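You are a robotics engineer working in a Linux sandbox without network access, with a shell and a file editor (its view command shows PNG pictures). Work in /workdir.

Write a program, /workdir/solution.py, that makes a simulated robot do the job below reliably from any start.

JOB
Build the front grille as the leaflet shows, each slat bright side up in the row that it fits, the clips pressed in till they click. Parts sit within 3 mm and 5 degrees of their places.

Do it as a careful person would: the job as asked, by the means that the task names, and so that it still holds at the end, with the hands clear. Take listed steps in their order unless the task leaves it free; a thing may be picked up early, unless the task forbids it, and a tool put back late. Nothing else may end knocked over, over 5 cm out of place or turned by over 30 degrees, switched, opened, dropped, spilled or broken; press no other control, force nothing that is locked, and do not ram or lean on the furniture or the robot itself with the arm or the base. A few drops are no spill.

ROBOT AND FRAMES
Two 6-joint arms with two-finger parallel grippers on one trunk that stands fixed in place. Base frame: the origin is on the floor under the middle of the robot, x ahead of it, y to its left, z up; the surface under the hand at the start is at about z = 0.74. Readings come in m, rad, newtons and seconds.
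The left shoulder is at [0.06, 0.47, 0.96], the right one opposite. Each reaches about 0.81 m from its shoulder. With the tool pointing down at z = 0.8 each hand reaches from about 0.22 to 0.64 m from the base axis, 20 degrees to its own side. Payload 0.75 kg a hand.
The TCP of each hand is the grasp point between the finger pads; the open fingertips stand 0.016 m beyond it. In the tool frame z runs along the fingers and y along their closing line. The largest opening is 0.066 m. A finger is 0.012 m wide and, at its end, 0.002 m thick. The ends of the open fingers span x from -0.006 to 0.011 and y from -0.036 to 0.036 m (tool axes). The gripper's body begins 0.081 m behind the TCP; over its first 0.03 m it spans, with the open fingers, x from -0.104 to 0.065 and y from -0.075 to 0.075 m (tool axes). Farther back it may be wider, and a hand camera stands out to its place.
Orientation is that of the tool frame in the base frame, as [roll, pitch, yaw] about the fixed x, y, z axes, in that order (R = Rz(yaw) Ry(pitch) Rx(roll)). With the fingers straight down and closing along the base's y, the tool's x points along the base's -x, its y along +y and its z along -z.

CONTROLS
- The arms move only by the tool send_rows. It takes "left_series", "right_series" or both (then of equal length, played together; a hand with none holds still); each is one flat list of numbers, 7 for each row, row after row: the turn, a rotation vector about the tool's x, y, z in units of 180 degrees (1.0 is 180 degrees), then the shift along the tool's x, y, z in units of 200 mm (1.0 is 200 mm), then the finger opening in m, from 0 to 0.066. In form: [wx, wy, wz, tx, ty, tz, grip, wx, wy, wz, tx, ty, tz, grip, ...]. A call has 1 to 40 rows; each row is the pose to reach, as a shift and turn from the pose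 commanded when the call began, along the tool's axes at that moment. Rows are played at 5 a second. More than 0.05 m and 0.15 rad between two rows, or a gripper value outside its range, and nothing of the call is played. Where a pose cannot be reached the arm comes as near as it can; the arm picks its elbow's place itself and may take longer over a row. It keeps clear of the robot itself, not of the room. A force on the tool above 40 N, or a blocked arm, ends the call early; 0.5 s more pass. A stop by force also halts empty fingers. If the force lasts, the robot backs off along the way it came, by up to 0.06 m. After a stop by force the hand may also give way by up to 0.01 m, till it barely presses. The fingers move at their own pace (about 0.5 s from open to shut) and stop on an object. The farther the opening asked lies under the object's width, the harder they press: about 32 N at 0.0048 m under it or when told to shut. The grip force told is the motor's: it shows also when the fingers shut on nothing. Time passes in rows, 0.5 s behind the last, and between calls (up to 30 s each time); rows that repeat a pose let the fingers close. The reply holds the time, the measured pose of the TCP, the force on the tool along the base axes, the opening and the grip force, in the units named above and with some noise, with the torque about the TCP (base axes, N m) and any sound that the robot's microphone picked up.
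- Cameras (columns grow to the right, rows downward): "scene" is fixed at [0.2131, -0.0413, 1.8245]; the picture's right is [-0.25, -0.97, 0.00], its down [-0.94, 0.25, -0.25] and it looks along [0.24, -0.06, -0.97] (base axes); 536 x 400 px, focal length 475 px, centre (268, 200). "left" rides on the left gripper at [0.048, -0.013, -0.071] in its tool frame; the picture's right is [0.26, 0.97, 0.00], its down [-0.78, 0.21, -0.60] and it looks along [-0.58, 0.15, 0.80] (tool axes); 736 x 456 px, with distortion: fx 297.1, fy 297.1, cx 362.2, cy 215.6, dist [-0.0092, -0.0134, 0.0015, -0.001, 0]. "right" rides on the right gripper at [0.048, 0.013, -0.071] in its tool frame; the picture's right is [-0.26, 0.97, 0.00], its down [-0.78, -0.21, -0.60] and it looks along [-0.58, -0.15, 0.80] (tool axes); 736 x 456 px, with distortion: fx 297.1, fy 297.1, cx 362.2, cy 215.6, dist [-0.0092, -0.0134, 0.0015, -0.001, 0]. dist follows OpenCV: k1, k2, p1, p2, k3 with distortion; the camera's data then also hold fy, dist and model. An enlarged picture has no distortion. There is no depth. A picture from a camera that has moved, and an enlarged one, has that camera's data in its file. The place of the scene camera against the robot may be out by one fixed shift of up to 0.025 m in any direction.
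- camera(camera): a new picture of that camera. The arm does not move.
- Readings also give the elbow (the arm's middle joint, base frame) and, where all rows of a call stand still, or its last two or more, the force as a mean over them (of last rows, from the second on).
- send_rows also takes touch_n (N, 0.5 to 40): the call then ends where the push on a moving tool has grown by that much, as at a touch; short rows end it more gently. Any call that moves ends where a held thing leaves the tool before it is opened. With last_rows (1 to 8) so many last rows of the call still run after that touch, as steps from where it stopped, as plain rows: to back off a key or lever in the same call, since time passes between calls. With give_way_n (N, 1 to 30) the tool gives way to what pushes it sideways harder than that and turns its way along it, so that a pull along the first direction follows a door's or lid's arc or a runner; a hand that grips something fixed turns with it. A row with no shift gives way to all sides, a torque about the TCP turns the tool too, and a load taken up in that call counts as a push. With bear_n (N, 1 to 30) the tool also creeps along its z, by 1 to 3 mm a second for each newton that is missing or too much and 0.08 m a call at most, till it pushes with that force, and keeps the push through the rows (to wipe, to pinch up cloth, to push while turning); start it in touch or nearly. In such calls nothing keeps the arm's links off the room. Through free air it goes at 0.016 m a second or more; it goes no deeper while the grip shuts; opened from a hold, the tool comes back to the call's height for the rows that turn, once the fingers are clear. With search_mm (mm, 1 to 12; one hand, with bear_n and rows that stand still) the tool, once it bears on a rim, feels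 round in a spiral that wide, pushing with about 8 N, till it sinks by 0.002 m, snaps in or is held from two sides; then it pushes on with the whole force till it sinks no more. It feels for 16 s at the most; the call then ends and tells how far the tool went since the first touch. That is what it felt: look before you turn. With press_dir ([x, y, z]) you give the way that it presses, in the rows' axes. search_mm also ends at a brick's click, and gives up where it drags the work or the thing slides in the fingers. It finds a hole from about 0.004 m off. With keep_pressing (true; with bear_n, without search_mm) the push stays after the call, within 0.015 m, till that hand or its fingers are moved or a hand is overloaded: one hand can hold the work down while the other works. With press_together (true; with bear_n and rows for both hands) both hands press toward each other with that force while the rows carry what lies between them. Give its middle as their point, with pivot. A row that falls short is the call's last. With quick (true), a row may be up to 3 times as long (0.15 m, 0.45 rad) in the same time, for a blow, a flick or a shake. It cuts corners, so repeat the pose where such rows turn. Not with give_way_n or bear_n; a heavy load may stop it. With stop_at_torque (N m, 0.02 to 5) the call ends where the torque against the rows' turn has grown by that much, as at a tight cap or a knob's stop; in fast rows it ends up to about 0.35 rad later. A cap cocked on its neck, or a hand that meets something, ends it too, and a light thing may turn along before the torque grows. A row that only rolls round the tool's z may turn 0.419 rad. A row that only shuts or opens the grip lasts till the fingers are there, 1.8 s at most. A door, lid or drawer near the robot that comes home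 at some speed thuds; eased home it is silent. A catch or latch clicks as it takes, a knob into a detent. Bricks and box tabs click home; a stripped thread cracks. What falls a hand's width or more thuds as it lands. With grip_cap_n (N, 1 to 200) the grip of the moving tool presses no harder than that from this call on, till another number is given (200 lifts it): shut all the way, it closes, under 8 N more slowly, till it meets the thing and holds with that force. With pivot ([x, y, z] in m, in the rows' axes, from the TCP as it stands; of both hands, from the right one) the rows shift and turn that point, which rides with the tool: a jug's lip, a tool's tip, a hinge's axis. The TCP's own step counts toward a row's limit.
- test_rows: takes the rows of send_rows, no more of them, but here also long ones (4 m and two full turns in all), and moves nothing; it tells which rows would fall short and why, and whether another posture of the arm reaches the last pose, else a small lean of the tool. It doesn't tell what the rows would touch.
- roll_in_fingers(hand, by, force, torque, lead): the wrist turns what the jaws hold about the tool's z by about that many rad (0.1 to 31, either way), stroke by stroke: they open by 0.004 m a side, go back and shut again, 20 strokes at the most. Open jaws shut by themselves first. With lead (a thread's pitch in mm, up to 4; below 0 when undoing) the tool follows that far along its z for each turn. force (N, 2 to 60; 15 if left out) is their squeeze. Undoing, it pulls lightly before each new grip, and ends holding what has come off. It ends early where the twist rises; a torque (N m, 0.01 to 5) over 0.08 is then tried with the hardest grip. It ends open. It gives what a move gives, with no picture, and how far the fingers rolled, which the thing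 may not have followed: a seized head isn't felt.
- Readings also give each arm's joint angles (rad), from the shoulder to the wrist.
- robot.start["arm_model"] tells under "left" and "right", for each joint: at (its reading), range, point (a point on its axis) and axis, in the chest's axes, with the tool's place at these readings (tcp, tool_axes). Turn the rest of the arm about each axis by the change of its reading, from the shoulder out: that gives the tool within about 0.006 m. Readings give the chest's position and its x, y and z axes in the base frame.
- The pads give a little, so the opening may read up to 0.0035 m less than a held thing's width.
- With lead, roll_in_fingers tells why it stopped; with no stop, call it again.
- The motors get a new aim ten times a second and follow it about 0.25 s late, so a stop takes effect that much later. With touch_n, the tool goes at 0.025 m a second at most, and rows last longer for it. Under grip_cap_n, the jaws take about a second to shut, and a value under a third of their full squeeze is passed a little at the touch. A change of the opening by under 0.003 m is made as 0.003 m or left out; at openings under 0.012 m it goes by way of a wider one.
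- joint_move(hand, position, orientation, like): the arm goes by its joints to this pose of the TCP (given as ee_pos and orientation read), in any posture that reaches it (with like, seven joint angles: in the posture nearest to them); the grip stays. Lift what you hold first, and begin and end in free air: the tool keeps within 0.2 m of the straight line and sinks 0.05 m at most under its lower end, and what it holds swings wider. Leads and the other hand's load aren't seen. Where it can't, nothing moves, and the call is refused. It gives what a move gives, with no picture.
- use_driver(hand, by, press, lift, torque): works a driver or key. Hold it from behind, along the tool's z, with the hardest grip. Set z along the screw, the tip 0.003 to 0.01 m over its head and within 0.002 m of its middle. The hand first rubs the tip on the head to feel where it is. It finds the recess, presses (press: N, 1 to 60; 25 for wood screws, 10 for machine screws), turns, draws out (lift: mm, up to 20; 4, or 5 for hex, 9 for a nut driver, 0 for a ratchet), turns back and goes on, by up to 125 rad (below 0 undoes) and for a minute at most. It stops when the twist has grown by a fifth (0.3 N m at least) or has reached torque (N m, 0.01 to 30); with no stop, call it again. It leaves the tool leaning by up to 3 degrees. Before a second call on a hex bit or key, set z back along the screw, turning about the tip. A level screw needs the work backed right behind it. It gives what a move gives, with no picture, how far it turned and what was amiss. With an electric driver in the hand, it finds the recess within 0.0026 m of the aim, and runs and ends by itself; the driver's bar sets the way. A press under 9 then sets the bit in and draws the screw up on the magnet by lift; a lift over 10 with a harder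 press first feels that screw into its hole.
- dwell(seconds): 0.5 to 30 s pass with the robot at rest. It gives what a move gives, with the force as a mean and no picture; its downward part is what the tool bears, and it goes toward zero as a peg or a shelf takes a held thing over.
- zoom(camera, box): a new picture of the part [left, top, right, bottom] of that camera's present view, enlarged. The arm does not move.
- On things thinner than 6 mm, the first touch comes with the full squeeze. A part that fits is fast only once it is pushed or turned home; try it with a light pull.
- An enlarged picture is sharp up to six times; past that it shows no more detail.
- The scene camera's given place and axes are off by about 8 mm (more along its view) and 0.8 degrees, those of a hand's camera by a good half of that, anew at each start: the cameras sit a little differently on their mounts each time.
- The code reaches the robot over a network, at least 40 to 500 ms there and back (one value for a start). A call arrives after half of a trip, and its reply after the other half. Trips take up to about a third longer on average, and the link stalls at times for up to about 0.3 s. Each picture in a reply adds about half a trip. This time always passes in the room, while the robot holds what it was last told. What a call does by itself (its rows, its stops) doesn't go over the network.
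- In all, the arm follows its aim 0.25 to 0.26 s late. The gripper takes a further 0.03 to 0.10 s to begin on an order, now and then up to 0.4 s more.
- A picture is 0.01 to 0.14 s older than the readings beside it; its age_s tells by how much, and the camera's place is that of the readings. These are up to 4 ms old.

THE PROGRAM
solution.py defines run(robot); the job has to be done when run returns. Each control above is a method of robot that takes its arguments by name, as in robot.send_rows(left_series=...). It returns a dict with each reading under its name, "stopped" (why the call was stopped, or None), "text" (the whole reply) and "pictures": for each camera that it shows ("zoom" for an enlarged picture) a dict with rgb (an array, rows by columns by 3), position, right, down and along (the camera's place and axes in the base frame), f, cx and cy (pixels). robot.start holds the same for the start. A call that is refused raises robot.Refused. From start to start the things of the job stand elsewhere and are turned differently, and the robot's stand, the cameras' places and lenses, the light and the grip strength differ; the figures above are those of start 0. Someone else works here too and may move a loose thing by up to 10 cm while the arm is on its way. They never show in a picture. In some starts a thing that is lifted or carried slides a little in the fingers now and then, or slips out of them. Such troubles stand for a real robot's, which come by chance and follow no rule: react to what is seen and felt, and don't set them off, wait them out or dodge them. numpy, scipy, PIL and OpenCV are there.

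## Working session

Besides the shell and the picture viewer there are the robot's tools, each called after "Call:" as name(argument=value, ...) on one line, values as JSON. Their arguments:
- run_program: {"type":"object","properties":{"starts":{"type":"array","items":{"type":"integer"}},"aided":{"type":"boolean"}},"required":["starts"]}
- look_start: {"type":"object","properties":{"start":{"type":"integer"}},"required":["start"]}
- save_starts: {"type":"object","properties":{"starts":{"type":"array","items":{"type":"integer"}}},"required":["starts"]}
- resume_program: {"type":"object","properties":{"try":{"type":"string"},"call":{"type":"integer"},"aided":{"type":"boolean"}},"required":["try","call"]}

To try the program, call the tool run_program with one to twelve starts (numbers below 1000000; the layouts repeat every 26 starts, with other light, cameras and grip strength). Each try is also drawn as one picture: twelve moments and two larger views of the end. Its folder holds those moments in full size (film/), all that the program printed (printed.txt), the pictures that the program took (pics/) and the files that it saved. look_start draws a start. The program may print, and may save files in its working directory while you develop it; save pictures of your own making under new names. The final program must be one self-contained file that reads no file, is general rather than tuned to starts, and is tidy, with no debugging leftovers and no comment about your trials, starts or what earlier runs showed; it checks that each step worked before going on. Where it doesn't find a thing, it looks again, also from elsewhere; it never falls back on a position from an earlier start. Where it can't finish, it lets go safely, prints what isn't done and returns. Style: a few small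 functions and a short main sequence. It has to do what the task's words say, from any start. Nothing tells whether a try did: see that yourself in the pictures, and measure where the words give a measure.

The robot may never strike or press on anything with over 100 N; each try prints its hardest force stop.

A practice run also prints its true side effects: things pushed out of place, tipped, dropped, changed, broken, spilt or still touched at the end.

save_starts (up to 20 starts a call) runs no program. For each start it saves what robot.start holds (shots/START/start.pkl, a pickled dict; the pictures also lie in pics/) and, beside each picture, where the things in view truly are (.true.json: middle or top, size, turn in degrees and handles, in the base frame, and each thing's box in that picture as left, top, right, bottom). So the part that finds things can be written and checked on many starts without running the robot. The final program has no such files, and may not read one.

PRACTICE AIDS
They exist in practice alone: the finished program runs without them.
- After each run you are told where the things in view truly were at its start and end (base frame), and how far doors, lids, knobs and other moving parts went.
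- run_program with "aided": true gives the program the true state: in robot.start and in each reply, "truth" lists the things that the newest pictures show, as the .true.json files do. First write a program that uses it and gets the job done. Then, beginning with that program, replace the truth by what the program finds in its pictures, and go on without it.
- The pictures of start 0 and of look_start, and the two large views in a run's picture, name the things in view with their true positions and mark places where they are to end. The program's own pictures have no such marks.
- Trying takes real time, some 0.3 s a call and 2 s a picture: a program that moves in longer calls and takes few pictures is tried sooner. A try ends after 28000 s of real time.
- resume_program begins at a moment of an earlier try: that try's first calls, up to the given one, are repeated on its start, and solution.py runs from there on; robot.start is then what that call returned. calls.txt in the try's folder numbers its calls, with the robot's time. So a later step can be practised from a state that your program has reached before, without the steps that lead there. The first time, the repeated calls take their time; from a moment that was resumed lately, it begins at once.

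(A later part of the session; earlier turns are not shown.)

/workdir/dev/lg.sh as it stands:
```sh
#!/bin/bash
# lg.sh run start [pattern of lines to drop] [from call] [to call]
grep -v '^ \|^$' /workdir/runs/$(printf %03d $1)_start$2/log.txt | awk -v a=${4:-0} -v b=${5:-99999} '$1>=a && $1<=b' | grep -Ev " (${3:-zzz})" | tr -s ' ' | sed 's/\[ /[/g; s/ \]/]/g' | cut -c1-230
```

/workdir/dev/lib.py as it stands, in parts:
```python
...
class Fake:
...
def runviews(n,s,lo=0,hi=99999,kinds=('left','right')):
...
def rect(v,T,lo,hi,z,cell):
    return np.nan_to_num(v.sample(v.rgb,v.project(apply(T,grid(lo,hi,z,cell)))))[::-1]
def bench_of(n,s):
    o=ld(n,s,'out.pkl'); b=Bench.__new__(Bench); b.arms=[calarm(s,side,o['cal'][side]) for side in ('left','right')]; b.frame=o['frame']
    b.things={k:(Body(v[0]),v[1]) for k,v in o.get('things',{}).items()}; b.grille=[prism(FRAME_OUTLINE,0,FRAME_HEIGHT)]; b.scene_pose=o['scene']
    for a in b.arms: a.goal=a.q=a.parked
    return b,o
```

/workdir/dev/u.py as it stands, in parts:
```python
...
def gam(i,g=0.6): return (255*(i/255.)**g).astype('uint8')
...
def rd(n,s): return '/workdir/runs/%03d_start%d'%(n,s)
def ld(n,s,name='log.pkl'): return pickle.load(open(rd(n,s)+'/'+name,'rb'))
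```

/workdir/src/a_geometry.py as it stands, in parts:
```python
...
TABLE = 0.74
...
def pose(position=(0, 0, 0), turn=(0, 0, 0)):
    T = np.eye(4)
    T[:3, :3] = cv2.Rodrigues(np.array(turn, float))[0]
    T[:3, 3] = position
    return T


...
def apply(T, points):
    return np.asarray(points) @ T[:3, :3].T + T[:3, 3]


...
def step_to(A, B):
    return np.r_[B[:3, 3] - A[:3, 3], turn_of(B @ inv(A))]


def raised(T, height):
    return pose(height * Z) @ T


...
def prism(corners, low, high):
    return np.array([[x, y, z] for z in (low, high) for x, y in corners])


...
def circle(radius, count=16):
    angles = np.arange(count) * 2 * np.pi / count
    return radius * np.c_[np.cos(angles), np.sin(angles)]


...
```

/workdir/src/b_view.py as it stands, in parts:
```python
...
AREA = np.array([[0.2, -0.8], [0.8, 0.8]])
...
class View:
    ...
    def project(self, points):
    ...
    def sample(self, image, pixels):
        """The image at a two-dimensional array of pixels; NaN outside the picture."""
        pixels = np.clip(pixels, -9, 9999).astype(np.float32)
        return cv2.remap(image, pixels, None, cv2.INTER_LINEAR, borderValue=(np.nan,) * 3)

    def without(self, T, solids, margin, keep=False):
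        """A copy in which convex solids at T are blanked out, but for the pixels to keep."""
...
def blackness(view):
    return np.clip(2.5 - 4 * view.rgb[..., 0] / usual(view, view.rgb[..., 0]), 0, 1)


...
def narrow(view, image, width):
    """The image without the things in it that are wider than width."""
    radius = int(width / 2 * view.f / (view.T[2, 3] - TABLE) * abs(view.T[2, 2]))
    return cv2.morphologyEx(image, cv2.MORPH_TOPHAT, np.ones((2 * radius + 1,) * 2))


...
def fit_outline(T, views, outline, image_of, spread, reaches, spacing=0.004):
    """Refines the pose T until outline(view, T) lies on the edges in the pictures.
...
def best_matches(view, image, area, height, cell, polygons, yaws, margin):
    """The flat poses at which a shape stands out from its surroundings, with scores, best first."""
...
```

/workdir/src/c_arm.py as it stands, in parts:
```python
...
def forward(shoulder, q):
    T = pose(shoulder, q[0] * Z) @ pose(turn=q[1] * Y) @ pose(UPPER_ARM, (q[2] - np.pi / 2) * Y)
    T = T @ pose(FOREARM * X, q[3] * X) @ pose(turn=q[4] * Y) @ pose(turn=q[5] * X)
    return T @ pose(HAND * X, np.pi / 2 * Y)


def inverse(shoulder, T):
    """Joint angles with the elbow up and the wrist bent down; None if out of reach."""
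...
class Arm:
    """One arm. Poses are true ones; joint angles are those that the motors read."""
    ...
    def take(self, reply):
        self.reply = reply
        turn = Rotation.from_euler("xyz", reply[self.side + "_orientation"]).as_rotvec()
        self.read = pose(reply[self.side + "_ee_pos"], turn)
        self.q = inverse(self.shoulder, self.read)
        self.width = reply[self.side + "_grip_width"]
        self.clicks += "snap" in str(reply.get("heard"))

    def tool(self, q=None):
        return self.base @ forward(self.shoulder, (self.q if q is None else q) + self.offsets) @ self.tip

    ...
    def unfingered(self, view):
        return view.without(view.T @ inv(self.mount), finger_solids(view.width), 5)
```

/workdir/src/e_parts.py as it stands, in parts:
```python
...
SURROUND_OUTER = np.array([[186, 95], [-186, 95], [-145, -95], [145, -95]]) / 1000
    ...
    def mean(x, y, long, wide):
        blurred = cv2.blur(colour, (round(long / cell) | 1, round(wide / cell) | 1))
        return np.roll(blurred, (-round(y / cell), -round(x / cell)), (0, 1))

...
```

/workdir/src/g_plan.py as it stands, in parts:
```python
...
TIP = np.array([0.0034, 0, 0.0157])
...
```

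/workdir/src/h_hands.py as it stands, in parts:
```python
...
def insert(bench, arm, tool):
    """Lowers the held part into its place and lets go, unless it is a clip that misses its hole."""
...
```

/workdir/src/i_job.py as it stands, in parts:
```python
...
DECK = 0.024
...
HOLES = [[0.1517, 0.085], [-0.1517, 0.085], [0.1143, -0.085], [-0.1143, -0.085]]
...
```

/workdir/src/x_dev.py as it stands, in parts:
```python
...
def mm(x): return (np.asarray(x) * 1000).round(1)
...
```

```bash
cd /workdir; dev/lg.sh 46 120 'settle|shine|things|around|travel|surround|SEATED|grip' 291 510 | cut -c1-200; echo; dev/lg.sh 46 124 'settle|shine|things|around|travel|surround|SEATED|low' 207 480 | grep -v 'clip 0\.[0-9]* 0\.[12]' | cut -c1-150
```

```text
291 ===== clip 3 0
313 clip 0.98 0.72 [607. -30.1 8.5] [0.77 0.6 0.22]
313 clip 0.69 0.22 [594.5 -36.1 4.6] [-0.93 -0.23 -0.29]
313 hardness [17.3]
322 clip 0.95 0.66 [630.3 -187.1 13.6] [0.76 0.61 0.2]
322 hardness [17.3, 11.5]
332 clip 0.76 0.18 [500. 161. 17.6] [-0.06 -0.03 -1.]
332 clip 0.73 0.21 [529.9 163.6 16.4] [0.3 0.11 -0.95]
332 clip 0.67 0.22 [488.1 160.5 20.9] [-1. 0.05 0.02]
332 clip 0.61 0.17 [502. 201.5 18.6] [-0.12 0.19 -0.98]
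332 hardness [17.3, 11.5]
341 clip 0.67 0.2 [527.3 126.9 19.2] [-0.48 -0.78 0.41]
341 clip 0.61 0.21 [499.4 104.8 10.1] [0.1 -0.06 -0.99]
341 clip 0.6 0.17 [497.3 126.4 20.4] [-0.08 -0.98 0.18]
341 hardness [17.3, 11.5]
350 clip 0.75 0.13 [363.7 132.6 28.6] [0. 0. 1.]
350 clip 0.68 0.19 [352.3 86.4 17.2] [0.97 0.15 -0.18]
350 clip 0.64 0.13 [363.8 99.7 36.5] [0. 0. 1.]
350 hardness [17.3, 11.5]
359 clip 0.83 0.15 [366.1 174.1 36.5] [0. 0. 1.]
359 clip 0.8 0.33 [351.2 83.8 19.8] [1. -0.06 -0.03]
359 clip 0.8 0.17 [359.4 129.8 12.2] [0.25 -0.95 0.17]
359 clip 0.7 0.18 [363. 103.9 29.2] [0. 0. 1.]
359 clip 0.69 0.19 [356.9 142.3 29.5] [-0.16 -0. -0.99]
359 clip 0.66 0.19 [333.7 85.7 14.9] [-0.84 0.48 0.24]
359 clip 0.63 0.21 [370.5 82.9 13.1] [-0.92 0. -0.39]
359 hardness [17.3, 11.5]
359 shifts 9.5 None 10.6 [0. -100.] 10.6 [-30. -100.] 11.3 [0. -180.] [11.5]
359 plan 38.6 r [-0. -2. 5.] 90 c28.8 0.03; l [0. 0. 1.7] 33 c0.0 None; l [0. 0. 1.7] 33 c1.8 0.026;
369 miss [-0.1 -1.1 -1.6] 1.8
374 miss [-0.2 1. -3.8] 3.6
379 miss [-0.3 -0.2 -0.9] 0.8
381 closed right 8.1 9.8 [0.1 0.2 -1.5 4.9 -2.3 -3.6]
383 stand 0.0
386 held 0.75 0.69 [-13.9 -5.6] 28 [1. -0.6]
386 plan 9.8 r [-14.6 -2. 5.] 90 c0.0 None; l [0. 0. 1.7] 33 c0.0 None; l [0. 0. 1.7] 33 c1.8 0.026;
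396 miss [1.6 0.9 0.3] 1.8
401 miss [-0.3 -0.9 -0.8] 1.2
403 closed left 16.5 17.0 [-1.3 -0.6 0. -0. -1.6 -1.3]
409 held 0.76 0.68 [0.3 1.7] 8 [-0.4 0.]
409 plan 17.8 l [-2.1 -0. 2.8] 24 c0.0 None; r [2.9 0. -9.6] 140 c0.0 None; l [0. 0. 1.7] 33 c0.0 None; l [0. 0. 1.7] 33 c1.8 0.026;
418 miss [-0.1 0.4 1.] 1.0
420 closed right 6.4 6.6 [-0.5 0.3 -1. 0.9 0.6 -2.1]
426 held 0.81 0.58 [-1.3 1.] -2 [-0.2 -0.2]
426 plan 9.8 r [4.7 -0. -10.6] 141 c0.0 None; l [0. 0. 1.7] 33 c0.0 None; l [0. 0. 1.7] 33 c1.8 0.026;
435 miss [0.3 -0.8 1.3] 1.4
437 closed left 16.5 17.0 [0.5 1.3 -0.6 -1. -2.9 2.3]
444 held 0.73 0.65 [1.3 1.] 0 [1.2 -0.2]
444 plan 1.9 l [1.3 -0. 3.1] 33 c0.0 None; l [1.3 -0. 3.1] 33 c1.9 0.026;
457 low 22.6 0.8,3.8,2.6 -0.1,3.2,5.0 1.5,-1.9,2.2 3.0,-0.7,2.7 2.6,1.7,4.8 0.2,3.1,6.6 0.5,3.8,8.5 2.9,4.8,10.6
461 held 0.73 0.66 [-0.2 0.4] 0 [-0.4 -0.6]
461 plan 1.8 l [0.9 -0. 3.3] 33 c0.0 None; l [0.9 -0. 3.3] 33 c1.8 0.026;
481 low -2.9 -0.7,1.9,0.9 -1.2,0.5,3.5 -0.1,-1.2,4.9 0.2,-0.9,0.3 0.4,-0.3,3.3 -1.1,1.1,4.7 0.5,0.1,5.9 1.2,0.5,0.6 1.3,0.3,3.2 -0.0,0.8,4.7 -1.0,-1.5,1.1 -0.4,-1.4,0.8 -0.1,-0.7,0.7 -0.4,-0.7,0.3 -0.
502 press 42.0 [13.1 10.4 -7.7] [-3.9, -5.7, 15.9] 0
503 TROUBLE there is no clip in the hole
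505 ===== clip 3 1

207 ===== clip 2 0
228 clip 0.98 0.6 [619.1 -214. 14.] [-0.12 -0.96 0.24]
228 hardness [6.0]
228 plan 19.2 r [-3.2 0. 2.6] 52 c15.0 0.029; r [-3.2 0. 2.6] 52 c4.2 0.026;
237 miss [-3.8 -1.6 -19.] 19.2
238 TROUBLE the fingers did not get hold of the part
240 ===== clip 2 1
260 hardness []
269 hardness []
278 clip 0.97 0.71 [614.4 34.5 8.9] [0.83 -0.53 0.19]
278 hardness [3.7]
278 plan 19.4 l [3.4 0. 7.1] 122 c10.9 0.029; r [0. 0. -0.5] 0 c0.0 None; r [0. 0. -0.5] 0 c0.0 0.026;
287 miss [-0.8 -0.4 -0.2] 0.6
288 grip 5 17.3 4.5 596.3
289 grip 200 16.7 32.8 597.5
289 closed left 16.7 17.0 [0.8 -1.6 -0.3 4.1 2.5 -7.5]
291 stand 0.02
294 held 0.74 0.53 [-1.2 -0.2] 2 [1. 1.2]
294 plan 8.5 l [4.1 0. 6.9] 120 c0.0 None; r [0. 0. -0.5] 0 c0.0 None; r [0. 0. -0.5] 0 c0.0 0.026;
303 miss [0.2 -0.2 0.1] 0.3
304 grip 5 18.4 5.8 645.5
305 grip 200 16.7 33.0 646.6
305 closed right 16.7 17.0 [-0.6 0.1 -0.6 -1. 1. -4.7]
311 held 0.74 0.59 [0.2 2.] 2 [1.2 -0.8]
311 plan 0.0 r [-0.5 -0. 0.9] 1 c0.0 None; r [-0.5 -0. 0.9] 1 c0.0 0.026;
340 press 10.0 [0.9 0.5 -1.7] [-2.6, -3.6, 22.7] 1
343 ===== clip 3 0
364 clip 0.97 0.64 [620.9 -212.9 14.1] [-0.13 -0.97 0.23]
364 hardness [5.0]
364 plan 16.8 r [-3.2 0. 2.6] 52 c12.6 0.029; r [-3.2 0. 2.6] 52 c4.2 0.026;
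373 miss [1.2 1.7 1.3] 2.3
378 miss [-4. -2.7 -18.9] 19.2
379 TROUBLE the fingers did not get hold of the part
381 ===== clip 3 1
401 clip 0.83 0.62 [658. -124.3 13.9] [0.3 -0.92 0.24]
401 hardness [16.0]
411 hardness [16.0]
422 clip 0.95 0.65 [623.8 -211. 13.7] [-0.15 -0.96 0.23]
422 hardness [16.0, 4.4]
422 plan 16.5 r [-3.2 0. 2.6] 52 c12.3 0.029; r [-3.2 0. 2.6] 52 c4.2 0.026;
431 miss [2. 1.4 2.4] 3.1
436 miss [-5.2 -1.9 -19.1] 19.4
437 TROUBLE the fingers did not get hold of the part
439 ===== clip 3 2
459 clip 0.82 0.58 [659.8 -123.5 13.9] [0.28 -0.93 0.23]
459 hardness [14.7]
469 hardness [14.7]
478 hardness [14.7]
```

```bash
cd /workdir; dev/lg.sh 46 129 'settle|shine|things|around|travel|surround|SEATED|low' 296 900 | grep -v 'clip 0\.[0-9]* 0\.[12]' | cut -c1-150 | uniq -f1 -c | cut -c6-
```

```text
 1 296 ===== clip 3 0
 1 318 clip 0.95 0.56 [603.4 28.8 13.5] [-0.57 -0.8 0.18]
 5 318 hardness [20.6]
 1 355 shifts 10.9 [0. 180.] 11.2 [0. 100.] 14.5 [0. -100.] 14.6 [0. -180.] [20.6]
 1 365 miss [0.1 0.3 -0.8] 0.9
 1 366 grip 200 15.8 33.0 775.6
 1 366 closed left 15.8 16.6 [-0.7 -1.7 1. 2.7 -1.4 1.4]
 1 372 ===== clip 3 1
 2 392 hardness []
 1 412 clip 0.69 0.61 [604.5 209.2 14.5] [-0.58 -0.78 0.22]
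 3 412 hardness [8.7]
 1 430 plan 31.7 l [0. 2.5 -9.] 90 c23.5 0.05; r [0. 0. 0.3] 11 c0.0 None; r [0. 0. 0.3] 11 c0.2 0.026;
 1 439 miss [-1.6 0.5 -2.2] 2.8
 1 444 miss [-0.6 0.6 -1.5] 1.7
 1 445 grip 5 37.0 6.8 952.2
 1 446 grip 200 36.2 31.3 953.3
 1 446 closed left 36.2 38.0 [-0.2 0.6 -0.4 -1.4 -7.3 0.8]
 1 448 stand 0.06
 1 451 held 0.71 0.45 [0.2 1.4] 123 [0. -1.8]
 1 451 plan 8.2 l [-1.3 -0.8 -9.] 90 c0.0 None; r [0. 0. 0.3] 11 c0.0 None; r [0. 0. 0.3] 11 c0.2 0.026;
 1 460 miss [0.3 -0. 0.7] 0.6
 1 461 grip 5 17.3 3.9 986.5
 1 462 grip 200 16.5 32.9 987.5
 1 462 closed right 16.5 17.0 [0. 0.6 -0.8 -2.1 1.4 0.5]
 1 468 held 0.75 0.63 [-1.9 1.4] 0 [0.8 2.2]
 1 468 plan 0.2 r [-1.9 -0. 0.6] 12 c0.0 None; r [-1.9 -0. 0.6] 12 c0.2 0.026;
 1 501 press 18.0 [1.3 -0.1 -1.4] [-7.7, -5.9, 21.8] 1
 1 504 ===== clip 4 0
 8 525 hardness []
 1 601 clip 0.62 0.07 [377.9 444.6 37.4] [0. 0. 1.]
14 601 hardness []
 1 740 clip 0.77 0.09 [593.6 335.6 36.5] [0. 0. 1.]
 5 740 hardness []
 1 788 clip 0.78 0.08 [421.5 395.2 36.5] [0. 0. 1.]
 3 788 hardness []
 1 820 clip 0.92 0.65 [558.6 112.1 9.1] [-0.31 -0.92 0.24]
 1 820 hardness [25.0]
 1 820 plan 79.5 l [-0. -2. 5.] 90 c62.5 0.025; r [2.9 0. -9.6] 140 c0.0 None; l [0. 0. 0.3] 11 c0.0 None; l [0. 0. 0.3] 11 c0.2 0.026;
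 1 829 miss [-2.2 -0.2 -6.] 6.3
 1 834 miss [1.4 -0.3 -10.6] 10.5
 1 835 TROUBLE the fingers did not get hold of the part
 1 837 ===== clip 4 1
 1 857 clip 0.95 0.63 [558.7 112.1 8.6] [-0.3 -0.92 0.23]
 5 857 hardness [19.8]
 1 895 plan 67.2 l [-0. -2. 5.] 90 c50.1 0.027; r [-2.9 0. -9.6] 140 c0.0 None; l [0. 0. 0.3] 11 c0.0 None; l [0. 0. 0.3] 11 c0.2 0.026;
```

```bash
cd /workdir/dev; cat > m31.py <<'E'
import glob,re,sys,collections
# clip insertions that were let go: final height, last lag, lag trace, lean, outcome
rows=[]
for f in sorted(glob.glob('/workdir/runs/0%s_start*/log.txt'%sys.argv[1])):
    L=[l.replace('[',' ').replace(']',' ').replace(';',' ').split() for l in open(f)]; L=[w for w in L if len(w)>2]; clip=False; name=f.split('/')[3].replace('_start',' ')
    for i,w in enumerate(L):
        if w[1]=='=====': clip=w[2]=='clip'
        if w[1]=='plan': lean=w[7]; tip=w[4:7]
        if clip and w[1]=='low' and float(w[2])<11:
            nxt=next((x for x in L[i+1:] if x[1] in('press','=====','low','TROUBLE')),['','end'])
            lag=[float(t.split(',')[2]) for t in w[3:]]
            out='click' if nxt[1]=='press' and nxt[-1]=='1' else 'NO '+' '.join(nxt[1:7]) if nxt[1]!='=====' else 'self'
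            rows.append((float(w[2]),lag[-1],len(lag),lean,out,name,w[0],' '.join('%.0f'%x for x in lag)))
rows.sort()
import numpy as np
ok=np.array([r[:3] for r in rows if r[4]=='click']); print(len(ok),np.percentile(ok,[0,2,5,25,50,75,95,100],axis=0).round(1).T)
for r in rows:
    if r[4]!='click' or r[0]<-1 or r[1]<3.5: print(*r)
E
python3 m31.py '[34][0-9]' | cut -c1-170; python3 m29.py "[(46,124,228),(46,124,364),(46,124,422)]"
```

```text
153 [[-3.4 -3.3 -3.1 -2.5 -0.3  0.2  4.  10.7]
 [ 0.6  0.7  0.9  1.5  4.4  5.   5.6 10.7]
 [10.  12.  12.  16.  16.  18.  18.  18. ]]
-3.4 0.6 16 12 click 045 120 927 -0 -0 0 -0 -0 -0 -1 -0 0 0 -0 -0 -0 0 -0 1
-3.4 0.6 16 33 click 044 135 765 1 0 0 2 1 1 1 1 1 1 1 0 0 0 0 1
-3.3 0.7 16 0 click 046 118 403 2 -1 -2 -0 -1 -1 -1 -0 -1 -0 0 -0 1 0 0 1
-3.3 0.7 16 11 click 045 120 566 0 -1 -0 1 2 2 -0 -0 -0 1 -0 0 1 1 0 1
-3.2 0.8 16 4 click 044 107 618 1 -2 -1 0 0 -0 -0 0 2 1 1 1 2 4 2 1
-3.2 0.8 16 54 click 044 145 875 0 1 1 0 2 3 1 -0 0 0 -0 -0 -0 -0 -0 1
-3.1 0.9 16 10 click 045 140 662 -0 -2 -2 -0 -1 -2 0 0 1 0 1 1 0 1 1 1
-3.1 0.9 16 3 click 041 124 327 -1 1 1 1 1 1 1 1 1 1 2 1 1 1 1 1
-3.1 0.9 16 32 click 045 118 800 -1 -2 -0 1 -0 -0 -0 -1 -0 -0 -1 -0 0 0 -1 1
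-3.0 1.0 16 0 click 045 120 637 1 -1 -1 0 -0 0 1 1 1 1 1 1 1 0 0 1
-3.0 1.0 16 23 click 043 135 707 -0 1 0 1 0 0 1 1 0 1 0 0 1 1 1 1
-3.0 1.0 16 33 click 044 135 615 -1 -0 -0 -0 -0 -2 -1 -2 -2 -1 -0 -1 -1 -2 -1 1
-3.0 1.0 16 34 click 045 116 943 1 1 -0 1 1 0 1 1 1 1 1 2 2 1 1 1
-3.0 1.0 16 53 click 046 124 539 1 0 0 0 0 0 0 -0 -0 1 1 1 2 0 0 1
-2.9 1.1 16 1 click 045 140 814 -0 0 -0 1 1 0 0 0 0 1 0 -0 0 0 0 1
-2.9 1.1 16 11 click 046 124 191 1 -1 -1 -1 -0 -1 -2 0 -1 0 -1 -1 -1 0 -1 1
-2.9 1.1 16 12 click 046 129 488 -0 2 1 1 0 1 1 1 2 2 1 1 1 0 1 1
-2.9 1.1 16 33 NO press 42.0 13.1 10.4 -7.7 -3.9, 046 120 481 1 4 5 0 3 5 6 1 3 5 1 1 1 0 0 1
-2.9 1.1 16 35 click 045 140 476 -0 -1 -2 -2 -1 -1 -2 -2 -2 -2 -1 -1 -1 -1 -1 1
-2.8 1.2 16 0 click 045 110 784 -1 0 1 0 0 0 0 0 0 0 0 0 1 1 1 1
-2.8 1.2 16 0 click 046 120 757 0 0 1 1 1 2 2 1 2 1 2 2 1 1 0 1
-2.8 1.2 16 12 click 045 110 586 4 3 4 2 3 3 4 0 2 -0 0 1 1 -0 0 1
-2.8 1.2 16 22 click 044 145 587 0 1 1 0 -0 -0 0 -0 0 -0 0 1 0 0 0 1
-2.8 1.2 16 23 click 045 41 544 1 0 1 0 0 1 1 0 1 1 1 2 0 1 0 1
-2.8 1.2 16 32 click 043 135 632 -1 -0 -0 0 0 -0 -1 -2 -2 -2 -1 -2 -1 -0 -1 1
-2.8 1.2 16 53 click 043 135 852 -1 1 1 2 -0 1 0 0 0 1 -1 0 0 0 -1 1
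-2.7 1.3 16 24 click 045 116 600 -0 -0 -0 -0 0 0 -1 -0 -0 0 0 0 0 -1 0 1
-2.7 1.3 16 24 click 046 118 200 0 0 0 -0 1 1 0 0 -0 1 1 1 1 2 2 1
-2.7 1.3 16 33 click 044 129 644 0 -1 -1 0 -0 1 0 1 1 -0 1 1 1 1 1 1
-2.7 1.3 16 4 click 045 110 679 3 2 3 3 2 2 2 3 3 2 2 3 3 1 1 1
-2.6 1.4 16 0 click 046 122 589 1 1 1 1 1 2 2 2 2 2 2 2 2 2 1 1
-2.6 1.4 16 12 click 041 124 188 -0 -1 -0 1 -0 1 1 1 2 1 1 2 1 2 2 1
-2.6 1.4 16 2 click 046 122 471 0 1 1 1 0 1 0 1 -0 0 0 -1 -0 -0 -1 1
-2.6 1.4 16 24 click 046 116 195 1 1 1 1 0 1 2 2 2 1 1 1 -0 0 1 1
-2.6 1.4 16 3 click 046 118 671 2 -0 1 -2 -1 -2 -2 -1 -0 0 0 0 2 2 1 1
-2.6 1.4 16 32 click 046 122 272 -0 -0 0 0 1 -1 -0 -0 -0 0 -0 0 -1 -2 -0 1
-2.6 1.4 16 33 click 043 135 782 0 0 -0 -0 0 0 1 1 0 0 0 1 1 0 0 1
-2.6 1.4 16 42 click 046 116 340 1 1 1 1 0 1 0 -0 0 0 1 1 2 1 0 1
-2.5 1.5 12 33 click 033 26 251 0 -0 1 1 0 1 0 1 1 0 0 2
-2.5 1.5 16 42 click 045 140 556 1 1 -0 1 1 -1 -1 -1 -1 -1 -1 -1 -1 -0 -1 2
-2.4 1.6 16 1 click 046 120 205 1 0 1 2 2 1 2 1 2 2 2 2 2 1 1 2
-2.4 1.6 16 24 click 045 41 471 -3 -1 1 2 2 -0 0 0 0 -0 0 2 2 2 1 2
-2.4 1.6 16 24 click 046 116 267 0 2 1 0 -0 1 1 2 1 1 1 -0 -0 -0 0 2
-2.4 1.6 16 24 click 046 129 196 -0 0 -0 1 -1 -0 -0 -0 -0 -1 -1 0 -1 -0 0 2
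-2.4 1.6 16 32 click 044 129 716 -1 0 -0 -0 0 0 -0 -1 -0 -1 0 0 1 1 1 2
-2.4 1.6 16 55 click 045 49 525 3 1 1 -0 0 1 -0 -0 0 1 0 0 1 0 2 2
-2.3 1.7 16 31 click 045 49 653 1 0 1 1 2 3 3 4 2 2 3 2 2 4 2 2
-2.3 1.7 16 32 click 046 129 279 -1 -2 -1 -0 0 -0 0 -0 -0 -0 0 0 1 1 1 2
-2.2 1.8 16 52 click 044 107 822 -0 -0 2 1 0 1 -1 0 2 1 1 1 2 1 1 2
-2.1 1.9 16 24 click 044 129 519 0 0 1 0 0 0 0 1 1 1 0 1 1 2 2 2
-2.0 2.0 16 0 click 046 118 306 1 2 1 1 2 2 1 1 0 1 1 2 1 1 1 2
-2.0 2.0 16 23 click 044 107 525 1 1 2 2 2 1 2 1 1 2 1 1 2 2 1 2
-2.0 2.0 16 54 click 045 120 812 0 -0 -0 -0 1 0 0 1 -0 -1 -0 -0 -0 -0 0 2
-1.9 2.1 12 32 click 033 39 463 1 1 2 2 2 2 2 2 2 2 2 2
-1.7 2.3 16 5 click 046 124 738 3 3 3 4 4 4 3 4 5 3 2 2 1 2 3 2
-1.6 2.4 16 11 click 046 120 276 1 2 2 1 1 1 1 2 2 3 3 2 2 3 3 2
-1.6 2.4 16 22 click 044 135 690 -1 1 1 2 1 1 1 0 1 1 1 1 1 2 2 2
-1.6 3.4 18 0 click 036 42 549 1 1 -0 -0 -0 0 0 0 -0 1 0 0 1 -0 -1 0 2 3
-1.4 2.6 16 6 click 045 118 576 1 2 1 2 2 1 1 1 1 1 1 1 1 1 1 3
-1.3 2.7 16 31 click 044 145 509 0 2 1 1 1 2 2 2 2 2 2 2 3 2 2 3
-1.3 2.7 16 36 click 045 116 730 3 4 5 4 5 6 2 2 3 0 2 2 1 3 1 3
-1.2 2.8 16 34 click 046 116 412 3 2 2 2 3 5 2 0 2 2 1 -0 1 2 2 3
-1.1 2.9 16 23 click 045 118 454 2 -0 1 1 0 0 1 0 1 1 1 2 1 3 2 3
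-1.0 3.0 12 33 click 033 34 574 -0 -0 0 1 -0 1 0 2 1 0 0 3
-0.9 3.1 16 35 click 044 145 720 2 2 0 0 2 2 2 0 1 1 1 1 2 2 1 3
3.1 7.1 12 32 NO press 10.0 -0. 0.4 -8.1 -2.1, 033 44 355 2 2 0 1 1 1 1 -1 1 2 4 7
4.9 5.9 11 23 NO press 10.0 -0.2 -1.4 -8.7 0.3, 033 44 445 -0 0 2 0 0 -1 -0 1 0 3 6
10.4 10.4 14 34 NO low 19.5 0.2,0.8,0.3 0.3,1.1,0.6 0.2,1.0,1.0 -0.3,1.6,2.3 046 120 637 7 4 -2 -2 -0 -0 -0 0 2 4 6 7 8 10
46 124 228 open 0.029 clip in stand [-40.   14.1  14. ] [-0.96 -0.11  0.24]
   [ -3.8  -1.6 -19. ] now post  -1.3 plate  20.8 head   5.7 shank  13.0 | aim post   0.9 plate   6.4 head   5.6 shank  10.4 | y [-0.01  1.   -0.  ]
46 124 364 open 0.029 clip in stand [-40.2  14.7  14.2] [-0.97 -0.1   0.23]
   [1.2 1.7 1.3] now post   3.3 plate   5.3 head   4.8 shank  10.4 | aim post   1.5 plate   6.6 head   5.7 shank  10.6 | y [ 0.  1. -0.]
   [ -4.   -2.7 -18.9] now post  -1.3 plate  21.9 head   6.2 shank  12.4 | aim post   1.3 plate   6.5 head   5.6 shank  10.5 | y [-0.01  1.   -0.  ]Traceback (most recent call last):
  File "/workdir/dev/m29.py", line 12, in <module>
    a,b_,c_,d=(v.pic['rgb'] for v in sc); scene=View(dict(sc[0].pic,rgb=np.vstack([np.hstack([a,b_]),np.hstack([c_,d])])),o['scene'])
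    ^^^^^^^^^
ValueError: not enough values to unpack (expected 4, got 1)
```

```bash
cd /workdir/dev; cat m23.py; python3 - <<'E'
from lib import *
vs,o=runviews(46,120,503,515)
print([(v.call,v.side) for v in vs])
ims=[gam(rect(v,o['frame'],[-.26,-.16],[.26,.16],0.02,0.0006)) for v in vs[:2]]
cv2.imwrite('/workdir/tmp/m.png',np.vstack(ims)[...,::-1])
t=[e[2]['truth'] for e in o['log'][503:520] if e[2].get('truth')]
for x in t[0]:
    if 'push' in x['name'] or 'frame' in x['name']: print(x)
E
grep -l "no clip is to be seen" /workdir/runs/*/log.txt
```

```text
from lib import *
ims=[]
for n,s,c in eval(sys.argv[1]):
    vs,o=runviews(n,s,c-3,c)
    for v in vs:
        im=gam(rect(v,o['frame'],[-0.21,-0.12],[0.21,0.12],0.039,0.0005)).copy(); cv2.putText(im,f'{n} {s} {v.call}',(5,20),0,0.6,(255,0,0),2); ims.append(im)
while len(ims)%2: ims.append(ims[0]*0)
cv2.imwrite('/workdir/tmp/m.png',np.vstack([np.hstack(ims[i:i+2]) for i in range(0,len(ims),2)])[...,::-1])
[(508, 'right'), (511, 'right')]
{'name': 'grille frame', 'centre': [0.444, -0.173, 0.755], 'size': [0.383, 0.199, 0.029], 'yaw': -91.0, 'tilt': 0, 'foot_top_z': [0.74, 0.769]}
{'name': 'push clip', 'centre': [0.609, -0.032, 0.747], 'size': [0.018, 0.018, 0.038], 'yaw': -141.0, 'tilt': 77, 'foot_top_z': [0.734, 0.76]}
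{'name': 'push clip', 'centre': [0.532, -0.023, 0.772], 'size': [0.018, 0.018, 0.038], 'yaw': 180.0, 'tilt': 0, 'foot_top_z': [0.753, 0.791]}
{'name': 'push clip', 'centre': [0.526, -0.326, 0.771], 'size': [0.018, 0.018, 0.038], 'yaw': -104.0, 'tilt': 0, 'foot_top_z': [0.752, 0.79]}
{'name': 'push clip', 'centre': [0.362, -0.057, 0.771], 'size': [0.018, 0.018, 0.038], 'yaw': -60.0, 'tilt': 0, 'foot_top_z': [0.752, 0.79]}
/workdir/runs/020_start0/log.txt
/workdir/runs/020_start2/log.txt
/workdir/runs/029_start0/log.txt
/workdir/runs/029_start1/log.txt
/workdir/runs/029_start10/log.txt
/workdir/runs/029_start13/log.txt
/workdir/runs/037_start48/log.txt
/workdir/runs/037_start49/log.txt
/workdir/runs/046_start120/log.txt
```

View /workdir/tmp/m.png

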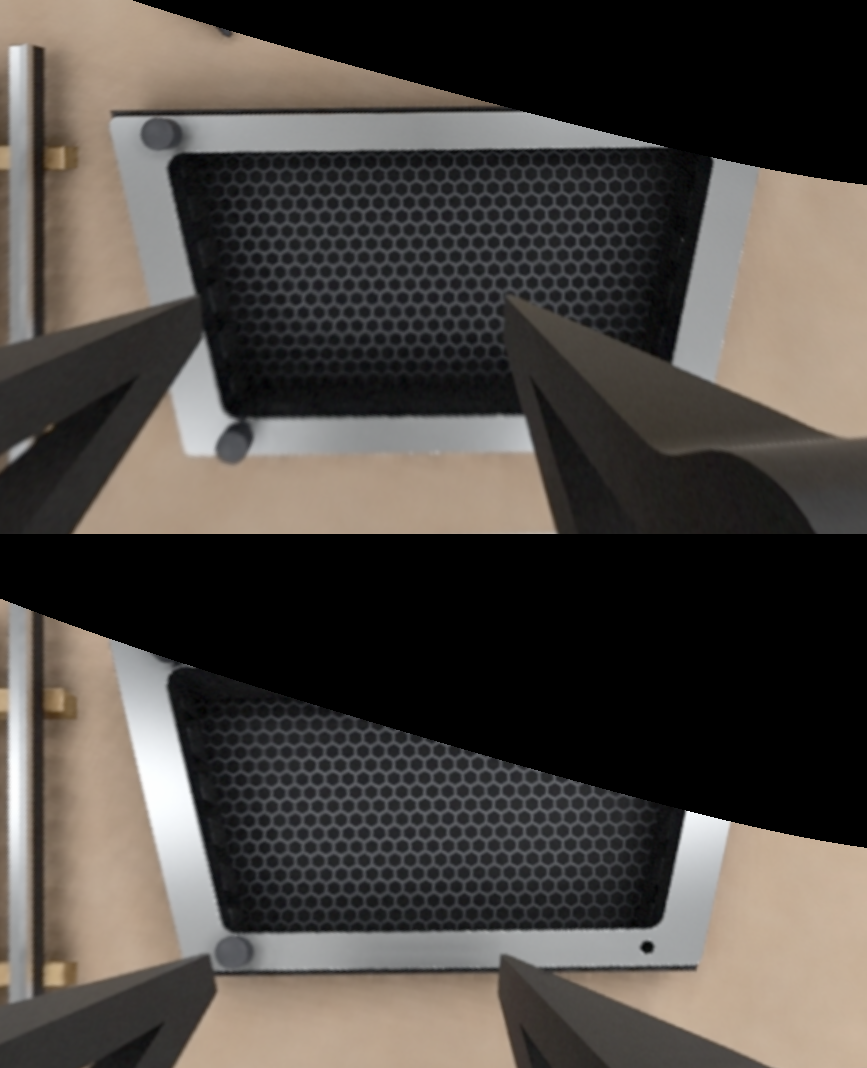

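```bash
cd /workdir/dev; grep -h " press " /workdir/runs/04[2-6]*/log.txt | tr -d '[],' | awk '{printf "%s (%s %s %s) F(%s %s %s) %s\n",$3,$4,$5,$6,$7,$8,$9,$10}' | sort -n | awk 'NR%6==0 || $1>=26'; python3 - <<'E'
from lib import *
b,o=bench_of(46,120); a=b.arms[0]
for c in range(484,504):
    n,kw,r=o['log'][c-1]
    if 'left_ee_pos' in r: a.take(r); print(c,mm(a.tool()[:3,3]+a.tool()[:3,:3]@TIP),np.round(r['left_wrist_force'],1),a.q.round(2),a.tool()[:3,2].round(2),a.tool()[:3,1].round(2))
E
```

```text
10.0 (0.5 0.1 -0.7) F(-4.0 -3.2 14.6) 1
10.0 (0.8 0.1 -1.) F(-1.8 4.3 20.4) 1
10.0 (1.5 1.2 -1.7) F(0.3 1.1 14.5) 1
14.0 (0.4 -0.5 -1.5) F(-6.5 4.3 22.0) 1
14.0 (0.7 0.2 -1.7) F(-4.0 -6.2 18.7) 1
14.0 (1. 0.1 -2.1) F(-5.2 -0.9 18.5) 1
14.0 (1.4 0.7 -1.2) F(-1.7 -2.6 20.1) 1
18.0 (0.2 1.3 -1.7) F(-6.7 -2.9 24.8) 1
18.0 (2. -0.2 -0.5) F(-9.5 8.5 19.6) 1
18.0 (4.4 -3. 0.5) F(-8.9 8.1 16.1) 1
22.0 (1.5 -1.4 -1.2) F(-6.6 -6.6 22.5) 1
26.0 (3.8 -4.3 -0.5) F(-6.8 5.3 22.7) 1
30.0 (10. 8.5 -4.8) F(1.0 -0.1 10.8) 1
42.0 (13.1 10.4 -7.7) F(-3.9 -5.7 15.9) 0
484 [529.5 -23.9 859. ] [ 0.2 -1.1 -4.2] [-0.79  0.94  0.8  -0.02  0.85  0.09] [ 0.38 -0.4  -0.84] [0.73 0.68 0.  ]
485 [  92.7  944.2 1039.3] [ 1.6 10.7  2.5] [ 1.48  0.31  1.19  0.01  1.5  -0.  ] [ 0.    0.17 -0.99] [-1.    0.04  0.  ]
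486 [  79.9  941.8 1041.6] [1.1 9.7 4. ] [ 1.5   0.3   1.2   0.    1.51 -0.  ] [ 0.    0.16 -0.99] [-1.    0.01  0.  ]
487 [  79.4  940.8 1041.8] [1.1 6.8 1.4] [ 1.5   0.29  1.2   0.    1.51 -0.  ] [ 0.    0.16 -0.99] [-1.    0.01  0.  ]
488 [  79.3  940.7 1041.9] [-0.1  6.8  1.1] [ 1.5   0.29  1.2   0.    1.51 -0.  ] [ 0.    0.16 -0.99] [-1.    0.01  0.  ]
489 [  79.2  940.6 1042. ] [0.8 6.6 2. ] [ 1.5   0.29  1.2   0.    1.51 -0.  ] [ 0.    0.16 -0.99] [-1.    0.01  0.  ]
490 [  79.1  940.4 1042.1] [0.1 5.3 0.7] [ 1.5   0.29  1.2   0.    1.51 -0.  ] [ 0.    0.16 -0.99] [-1.    0.01  0.  ]
491 [  79.   940.3 1042.3] [1.4 5.7 0.8] [ 1.5   0.29  1.2   0.    1.51 -0.  ] [ 0.    0.16 -0.99] [-1.    0.01  0.  ]
492 [  78.9  940.3 1042.6] [0.8 4.6 1.2] [ 1.5   0.29  1.2   0.    1.51 -0.  ] [ 0.    0.16 -0.99] [-1.    0.01  0.  ]
493 [  78.8  940.3 1042.7] [-0.1  6.2  1.4] [ 1.5   0.29  1.2   0.    1.51 -0.  ] [ 0.    0.16 -0.99] [-1.    0.01  0.  ]
494 [  78.8  940.2 1042.8] [1.4 4.8 1. ] [ 1.5   0.29  1.2   0.    1.51 -0.  ] [ 0.    0.16 -0.99] [-1.    0.01  0.  ]
495 [  78.7  940.2 1042.8] [-0.4  5.   0.8] [ 1.51  0.29  1.2   0.    1.51 -0.  ] [ 0.    0.16 -0.99] [-1.    0.01  0.  ]
496 [  78.7  940.1 1042.9] [0.6 4.7 0.1] [ 1.51  0.29  1.2   0.    1.51 -0.  ] [ 0.    0.16 -0.99] [-1.    0.01  0.  ]
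497 [  78.7  940.2 1043. ] [-0.7  4.4  0.6] [ 1.51  0.29  1.2   0.    1.51 -0.  ] [ 0.    0.17 -0.99] [-1.    0.01  0.  ]
498 [  78.6  940.2 1043.1] [-0.4  4.3 -0.1] [ 1.51  0.29  1.2   0.    1.51 -0.  ] [ 0.    0.17 -0.99] [-1.    0.01  0.  ]
499 [  78.6  940.1 1043.1] [0.8 3.4 0.5] [ 1.51  0.29  1.2   0.    1.51 -0.  ] [ 0.    0.17 -0.99] [-1.    0.01  0.  ]
500 [  78.8  940.1 1043.2] [0.6 4.3 1.2] [ 1.5   0.29  1.2   0.    1.51 -0.  ] [ 0.    0.17 -0.99] [-1.    0.01  0.  ]
501 [  78.8  940.1 1043.3] [-0.7  3.8  0.8] [ 1.5   0.29  1.2   0.    1.51 -0.  ] [ 0.    0.17 -0.99] [-1.    0.01  0.  ]
502 [  78.7  940.  1043.4] [ 0.8  3.1 -0.1] [ 1.51  0.29  1.2   0.    1.51 -0.  ] [ 0.    0.17 -0.99] [-1.    0.01  0.  ]
503 [  78.6  939.9 1043.6] [0.4 4.  1.2] [ 1.51  0.29  1.2   0.    1.51 -0.  ] [ 0.    0.17 -0.99] [-1.    0.01  0.  ]
```

```bash
cd /workdir/dev; grep " press " /workdir/runs/04[2-6]*/log.txt | tr -d '[],' | awk '$3>=22 || $4>3.5 || $4<-3.5 || $5>3 || $5<-3' | sed 's/.workdir.runs.//; s/.log.txt//'; cat > m32.py <<'E'
from lib import *
for n,s,e,side in eval(sys.argv[1]):
    b,o=bench_of(n,s); a=b.arms[side]; rows=[]
    for c in range(e-15,e+1):
        nm,kw,r=o['log'][c-1]
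        if 'left_ee_pos' in r:
            a.take(r); p=a.tool()[:3,3]+a.tool()[:3,:3]@TIP
            if p[2]<0.82 and a.width<0.003: rows.append('%s F%s'%(mm(p),np.round(r[a.side+'_wrist_force']).astype(int)))
    print(n,s,a.q.round(2),a.tool()[:3,2].round(2),a.tool()[:3,1].round(2)); print('\n'.join(rows))
E
python3 m32.py "[(46,120,502,1)]" | tr -s ' '
```

```text
043_start135:647 press 22.0  1.2 -0.9 -1.4 -6.7 9.9 25.8 1
043_start135:866 press 18.0  4.4 -3.   0.5 -8.9 8.1 16.1 1
044_start135:630 press 22.0  1.1 -1.  -1.5 -6.7 9.8 24.6 1
045_start110:494 press 22.0  0.8  0.  -1.5 -5.0 9.3 26.6 1
045_start110:601 press 26.0  3.8 -4.3 -0.5 -6.8 5.3 22.7 1
045_start120:828 press 30.0 10.   8.5 -4.8 1.0 -0.1 10.8 1
045_start49:821 press 22.0  2.3  0.8 -0.5 -10.5 9.8 24.7 1
046_start116:426 press 22.0  1.2 -1.1 -1.6 -11.3 10.2 21.8 1
046_start118:214 press 22.0  1.3  0.  -2.  -9.7 -6.3 26.7 1
046_start118:685 press 22.0  1.6 -0.7 -1.4 -8.9 8.1 22.8 1
046_start120:502 press 42.0 13.1 10.4 -7.7 -3.9 -5.7 15.9 0
046_start122:286 press 22.0  1.5 -1.4 -1.2 -6.6 -6.6 22.5 1
46 120 [ 0.82 0.97 1.01 -0.32 0.59 -1.05] [ 0.48 0.27 -0.83] [-0.74 -0.38 -0.56]
[529.1 -24.2 811.5] F[-1 -1 3]
[528.9 -24.4 812.1] F[0 0 1]
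[530.2 -24.7 812.7] F[2 2 2]
[529.1 -24.7 791.2] F[-5 -7 5]
[530.2 -23.6 790.8] F[-6 -6 8]
[531.4 -22.7 790.6] F[-8 -8 10]
[532.9 -21.5 790.7] F[-6 -7 12]
[533.7 -20.5 790.5] F[-7 -8 13]
[535.3 -19. 790. ] F[-6 -6 14]
[538.3 -17.3 787.4] F[-2 -3 12]
[539.3 -16. 786.8] F[-2 -4 14]
[540.4 -15.5 786.2] F[-6 -6 15]
[541.8 -14.3 785. ] F[-1 -1 15]
[543.6 -12.8 783.8] F[-4 -6 16]
```

```bash
cd /workdir/dev; cat > m33.py <<'E'
from lib import *
A=[];B=[]
for d in sorted(glob.glob('/workdir/runs/04[4-6]_start*')):
    n,s=int(d.split('/')[-1][:3]),int(d.split('start')[1]); o=ld(n,s,'out.pkl'); ends=[int(l.split()[0]) for l in open(d+'/log.txt') if ' press ' in l]
    arms={x:Arm(Fake(s),x) for x in('left','right')}; aim={}; hist={x:{} for x in arms}
    for c,(nm,kw,r) in enumerate(o['log'],1):
        if nm=='joint_move': aim[kw['hand']]=pose(kw['position'],Rotation.from_euler('xyz',kw['orientation']).as_rotvec())
        if nm=='send_rows':
            x='left' if 'left_series' in kw else 'right'; row=np.array(kw[x+'_series'][-7:]); a=arms[x]; a.take(r)
            aim[x]=a.read if r['stopped'] else aim[x]@pose(row[3:6]*0.2,row[:3]*np.pi)
            hist[x][c]=(inverse(a.shoulder,aim[x]),a.q,np.array(r[x+'_wrist_force']),np.array(r[x+'_ft_torque']),a.read[2,3])
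    for e in ends:
        x=next(x for x in arms if e in hist[x]); seq=[hist[x][c] for c in range(e-12,e+1) if c in hist[x]]
        k=max(i for i,h in enumerate(seq) if h[4]>seq[-1][4]+0.015); seq=seq[k+1:]
        if len(seq)<3 or any(h[0] is None for h in seq): continue
        def tau(h):
            T=forward(arms[x].shoulder,h[1]); J=np.array([step_to(T,forward(arms[x].shoulder,h[1]+1e-5*u))/1e-5 for u in np.eye(6)]); return J@np.r_[h[2],h[3]]
        A.append((seq[-1][1]-seq[-1][0])-(seq[0][1]-seq[0][0])); B.append(tau(seq[-1])-tau(seq[0]))
A,B=np.array(A),np.array(B); print(len(A))
for j in range(6):
    k=A[:,j]@B[:,j]/(A[:,j]@A[:,j]); print(j,round(k,1),np.corrcoef(A[:,j],B[:,j])[0,1].round(2),abs(A[:,j]).mean().round(4))
E
python3 m33.py
```

```text
67
0 -1.1 0.0 0.0007
1 300.2 0.84 0.0215
2 155.8 0.27 0.0044
3 11.8 0.24 0.0015
4 71.6 0.8 0.0211
5 0.0 0.0 0.0015
```

```bash
cd /workdir/dev; cat > m34.py <<'E'
from lib import *
def spots(view,nan):
    image = narrow(view, np.nan_to_num(blackness(view), nan=nan), 0.04) * np.isfinite(view.light)
    matches = best_matches(view, image, AREA, TABLE + 0.02, 0.002, [circle(0.007)], [0], 0.014)
    return ' '.join('%.2f(%.0f,%.0f)'%(score,*T[:2, 3]*1000) for score, T in itertools.islice(matches, 6) if score > 0.45 and T[0, 3] > 0.24)
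n,s,a,z=eval(sys.argv[1]); vs,o=runviews(n,s,a,z); b,_=bench_of(n,s)
g=b.grille+[prism(SURROUND_OUTER, 0, 0.04)] + [prism(circle(0.009) + hole, 0, 0.051) for hole in HOLES]; ims=[]
for v in vs:
    if v.T[2,3]-TABLE>0.26:
        w=b.arms[v.side=='right'].unfingered(v).without(b.frame,g,1); print(v.call,v.T[:3,3].round(2),spots(w,1),'|',spots(w,0))
        ims.append(cv2.resize(gam(np.nan_to_num(w.rgb,nan=255)),(400,248)))
while len(ims)%4: ims.append(ims[0]*0)
cv2.imwrite('/workdir/tmp/m.png',np.vstack([np.hstack(ims[i:i+4]) for i in range(0,len(ims),4)])[...,::-1])
E
python3 m34.py "46,129,512,822"
cat > m35.py <<'E'
from lib import *
for n,s in eval(sys.argv[1]):
    L=open(rd(n,s)+'/log.txt').read().split('\n'); b,o=bench_of(n,s); c0=int(next(l for l in L if '== clip 1' in l).split()[0]); out=[]
    for l in L:
        if ' surround 0' in l and int(l.split()[0])>c0:
            c=int(l.split()[0]); vs=[b.arms[v.side=='right'].unfingered(v) for v in runviews(n,s,c-4,c)[0][-2:]]
            T,_=fit_outline(raised(b.frame,DECK),vs,surround_edges,lambda v:-v.light,[0.01, 0.01, 0.004, 0.02, 0.02, 0.05], (14, 6, 3, 3)); row=[]
            for h in HOLES:
                for v in vs:
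                    f=lambda P:v.sample(v.light,v.project(apply(T,np.insert(P+h,2,0.017,axis=1)))[None])
                    ring,rail=f(circle(0.0065)),f(circle(0.004)-[0.028*np.sign(h[0]),0])
                    r=np.percentile(ring,70)/np.median(rail)
                    if np.isfinite(r): out.append(r)
    out=np.sort(out); print(n,s,out[out<0.7][-4:].round(2),out[out>=0.7][:4].round(2),len(out))
E
python3 m35.py "[(45,41),(45,49),(45,110),(45,116),(45,140),(44,135),(44,107),(44,145),(46,124),(46,122)]"
```

```text
565 [0.48 0.   1.07] 0.76(358,458) 0.70(574,266) 0.69(610,424) 0.68(334,422) 0.66(540,270) 0.64(602,384) | 0.76(358,458) 0.73(296,30) 0.69(614,424) 0.68(574,266) 0.68(334,422) 0.66(540,270)
623 [ 0.48 -0.12  1.07] 0.68(296,-96) | 0.68(296,-96)
636 [0.48 0.12 1.07] 0.72(588,416) 0.71(296,104) 0.68(404,286) 0.63(380,330) 0.63(356,460) 0.63(544,272) | 0.76(558,108) 0.75(582,386) 0.71(590,426) 0.71(296,104) 0.68(404,286) 0.63(380,330)
694 [ 0.48 -0.24  1.07] 0.79(614,262) 0.77(608,302) 0.74(372,332) 0.74(378,292) 0.60(586,306) 0.59(590,264) | 0.79(614,262) 0.77(608,302) 0.75(376,292) 0.74(370,332) 0.70(290,-166) 0.70(558,96)
752 [0.48 0.24 1.07] 0.70(560,428) 0.69(296,178) 0.63(546,390) 0.61(408,326) 0.61(384,370) 0.60(388,408) | 0.70(560,428) 0.70(552,388) 0.69(296,178) 0.61(408,326) 0.61(384,370) 0.60(388,408)
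810 [ 0.48 -0.36  1.07] 0.61(560,92) 0.55(792,62) 0.48(714,132) 0.46(738,164) | 0.75(558,98) 0.55(556,76) 0.55(792,62) 0.48(714,132) 0.46(738,164)
45 41 [0.27 0.27 0.34] [0.96 0.97 0.98 0.98] 11
45 49 [0.3  0.31 0.42 0.44] [1.05 1.06 1.16 1.16] 12
45 110 [0.35 0.35 0.36 0.37] [1.   1.01 1.37] 8
45 116 [0.29 0.31 0.32 0.32] [1.08 1.1  1.1  1.25] 12
45 140 [0.28 0.35 0.36 0.39] [0.97 0.97 0.97 1.02] 13
44 135 [0.26 0.27 0.27] [1.14 1.15 1.15 1.15] 8
44 107 [0.27 0.27 0.28 0.28] [1.03 1.03 1.17 1.19] 10
44 145 [0.25 0.44 0.46 0.51] [0.97 0.98 0.98 1.02] 13
46 124 [0.31 0.31 0.31 0.31] [1.01 1.02 1.02 1.02] 16
46 122 [0.44 0.44 0.44 0.45] [1.   1.01 1.02 1.02] 20
```

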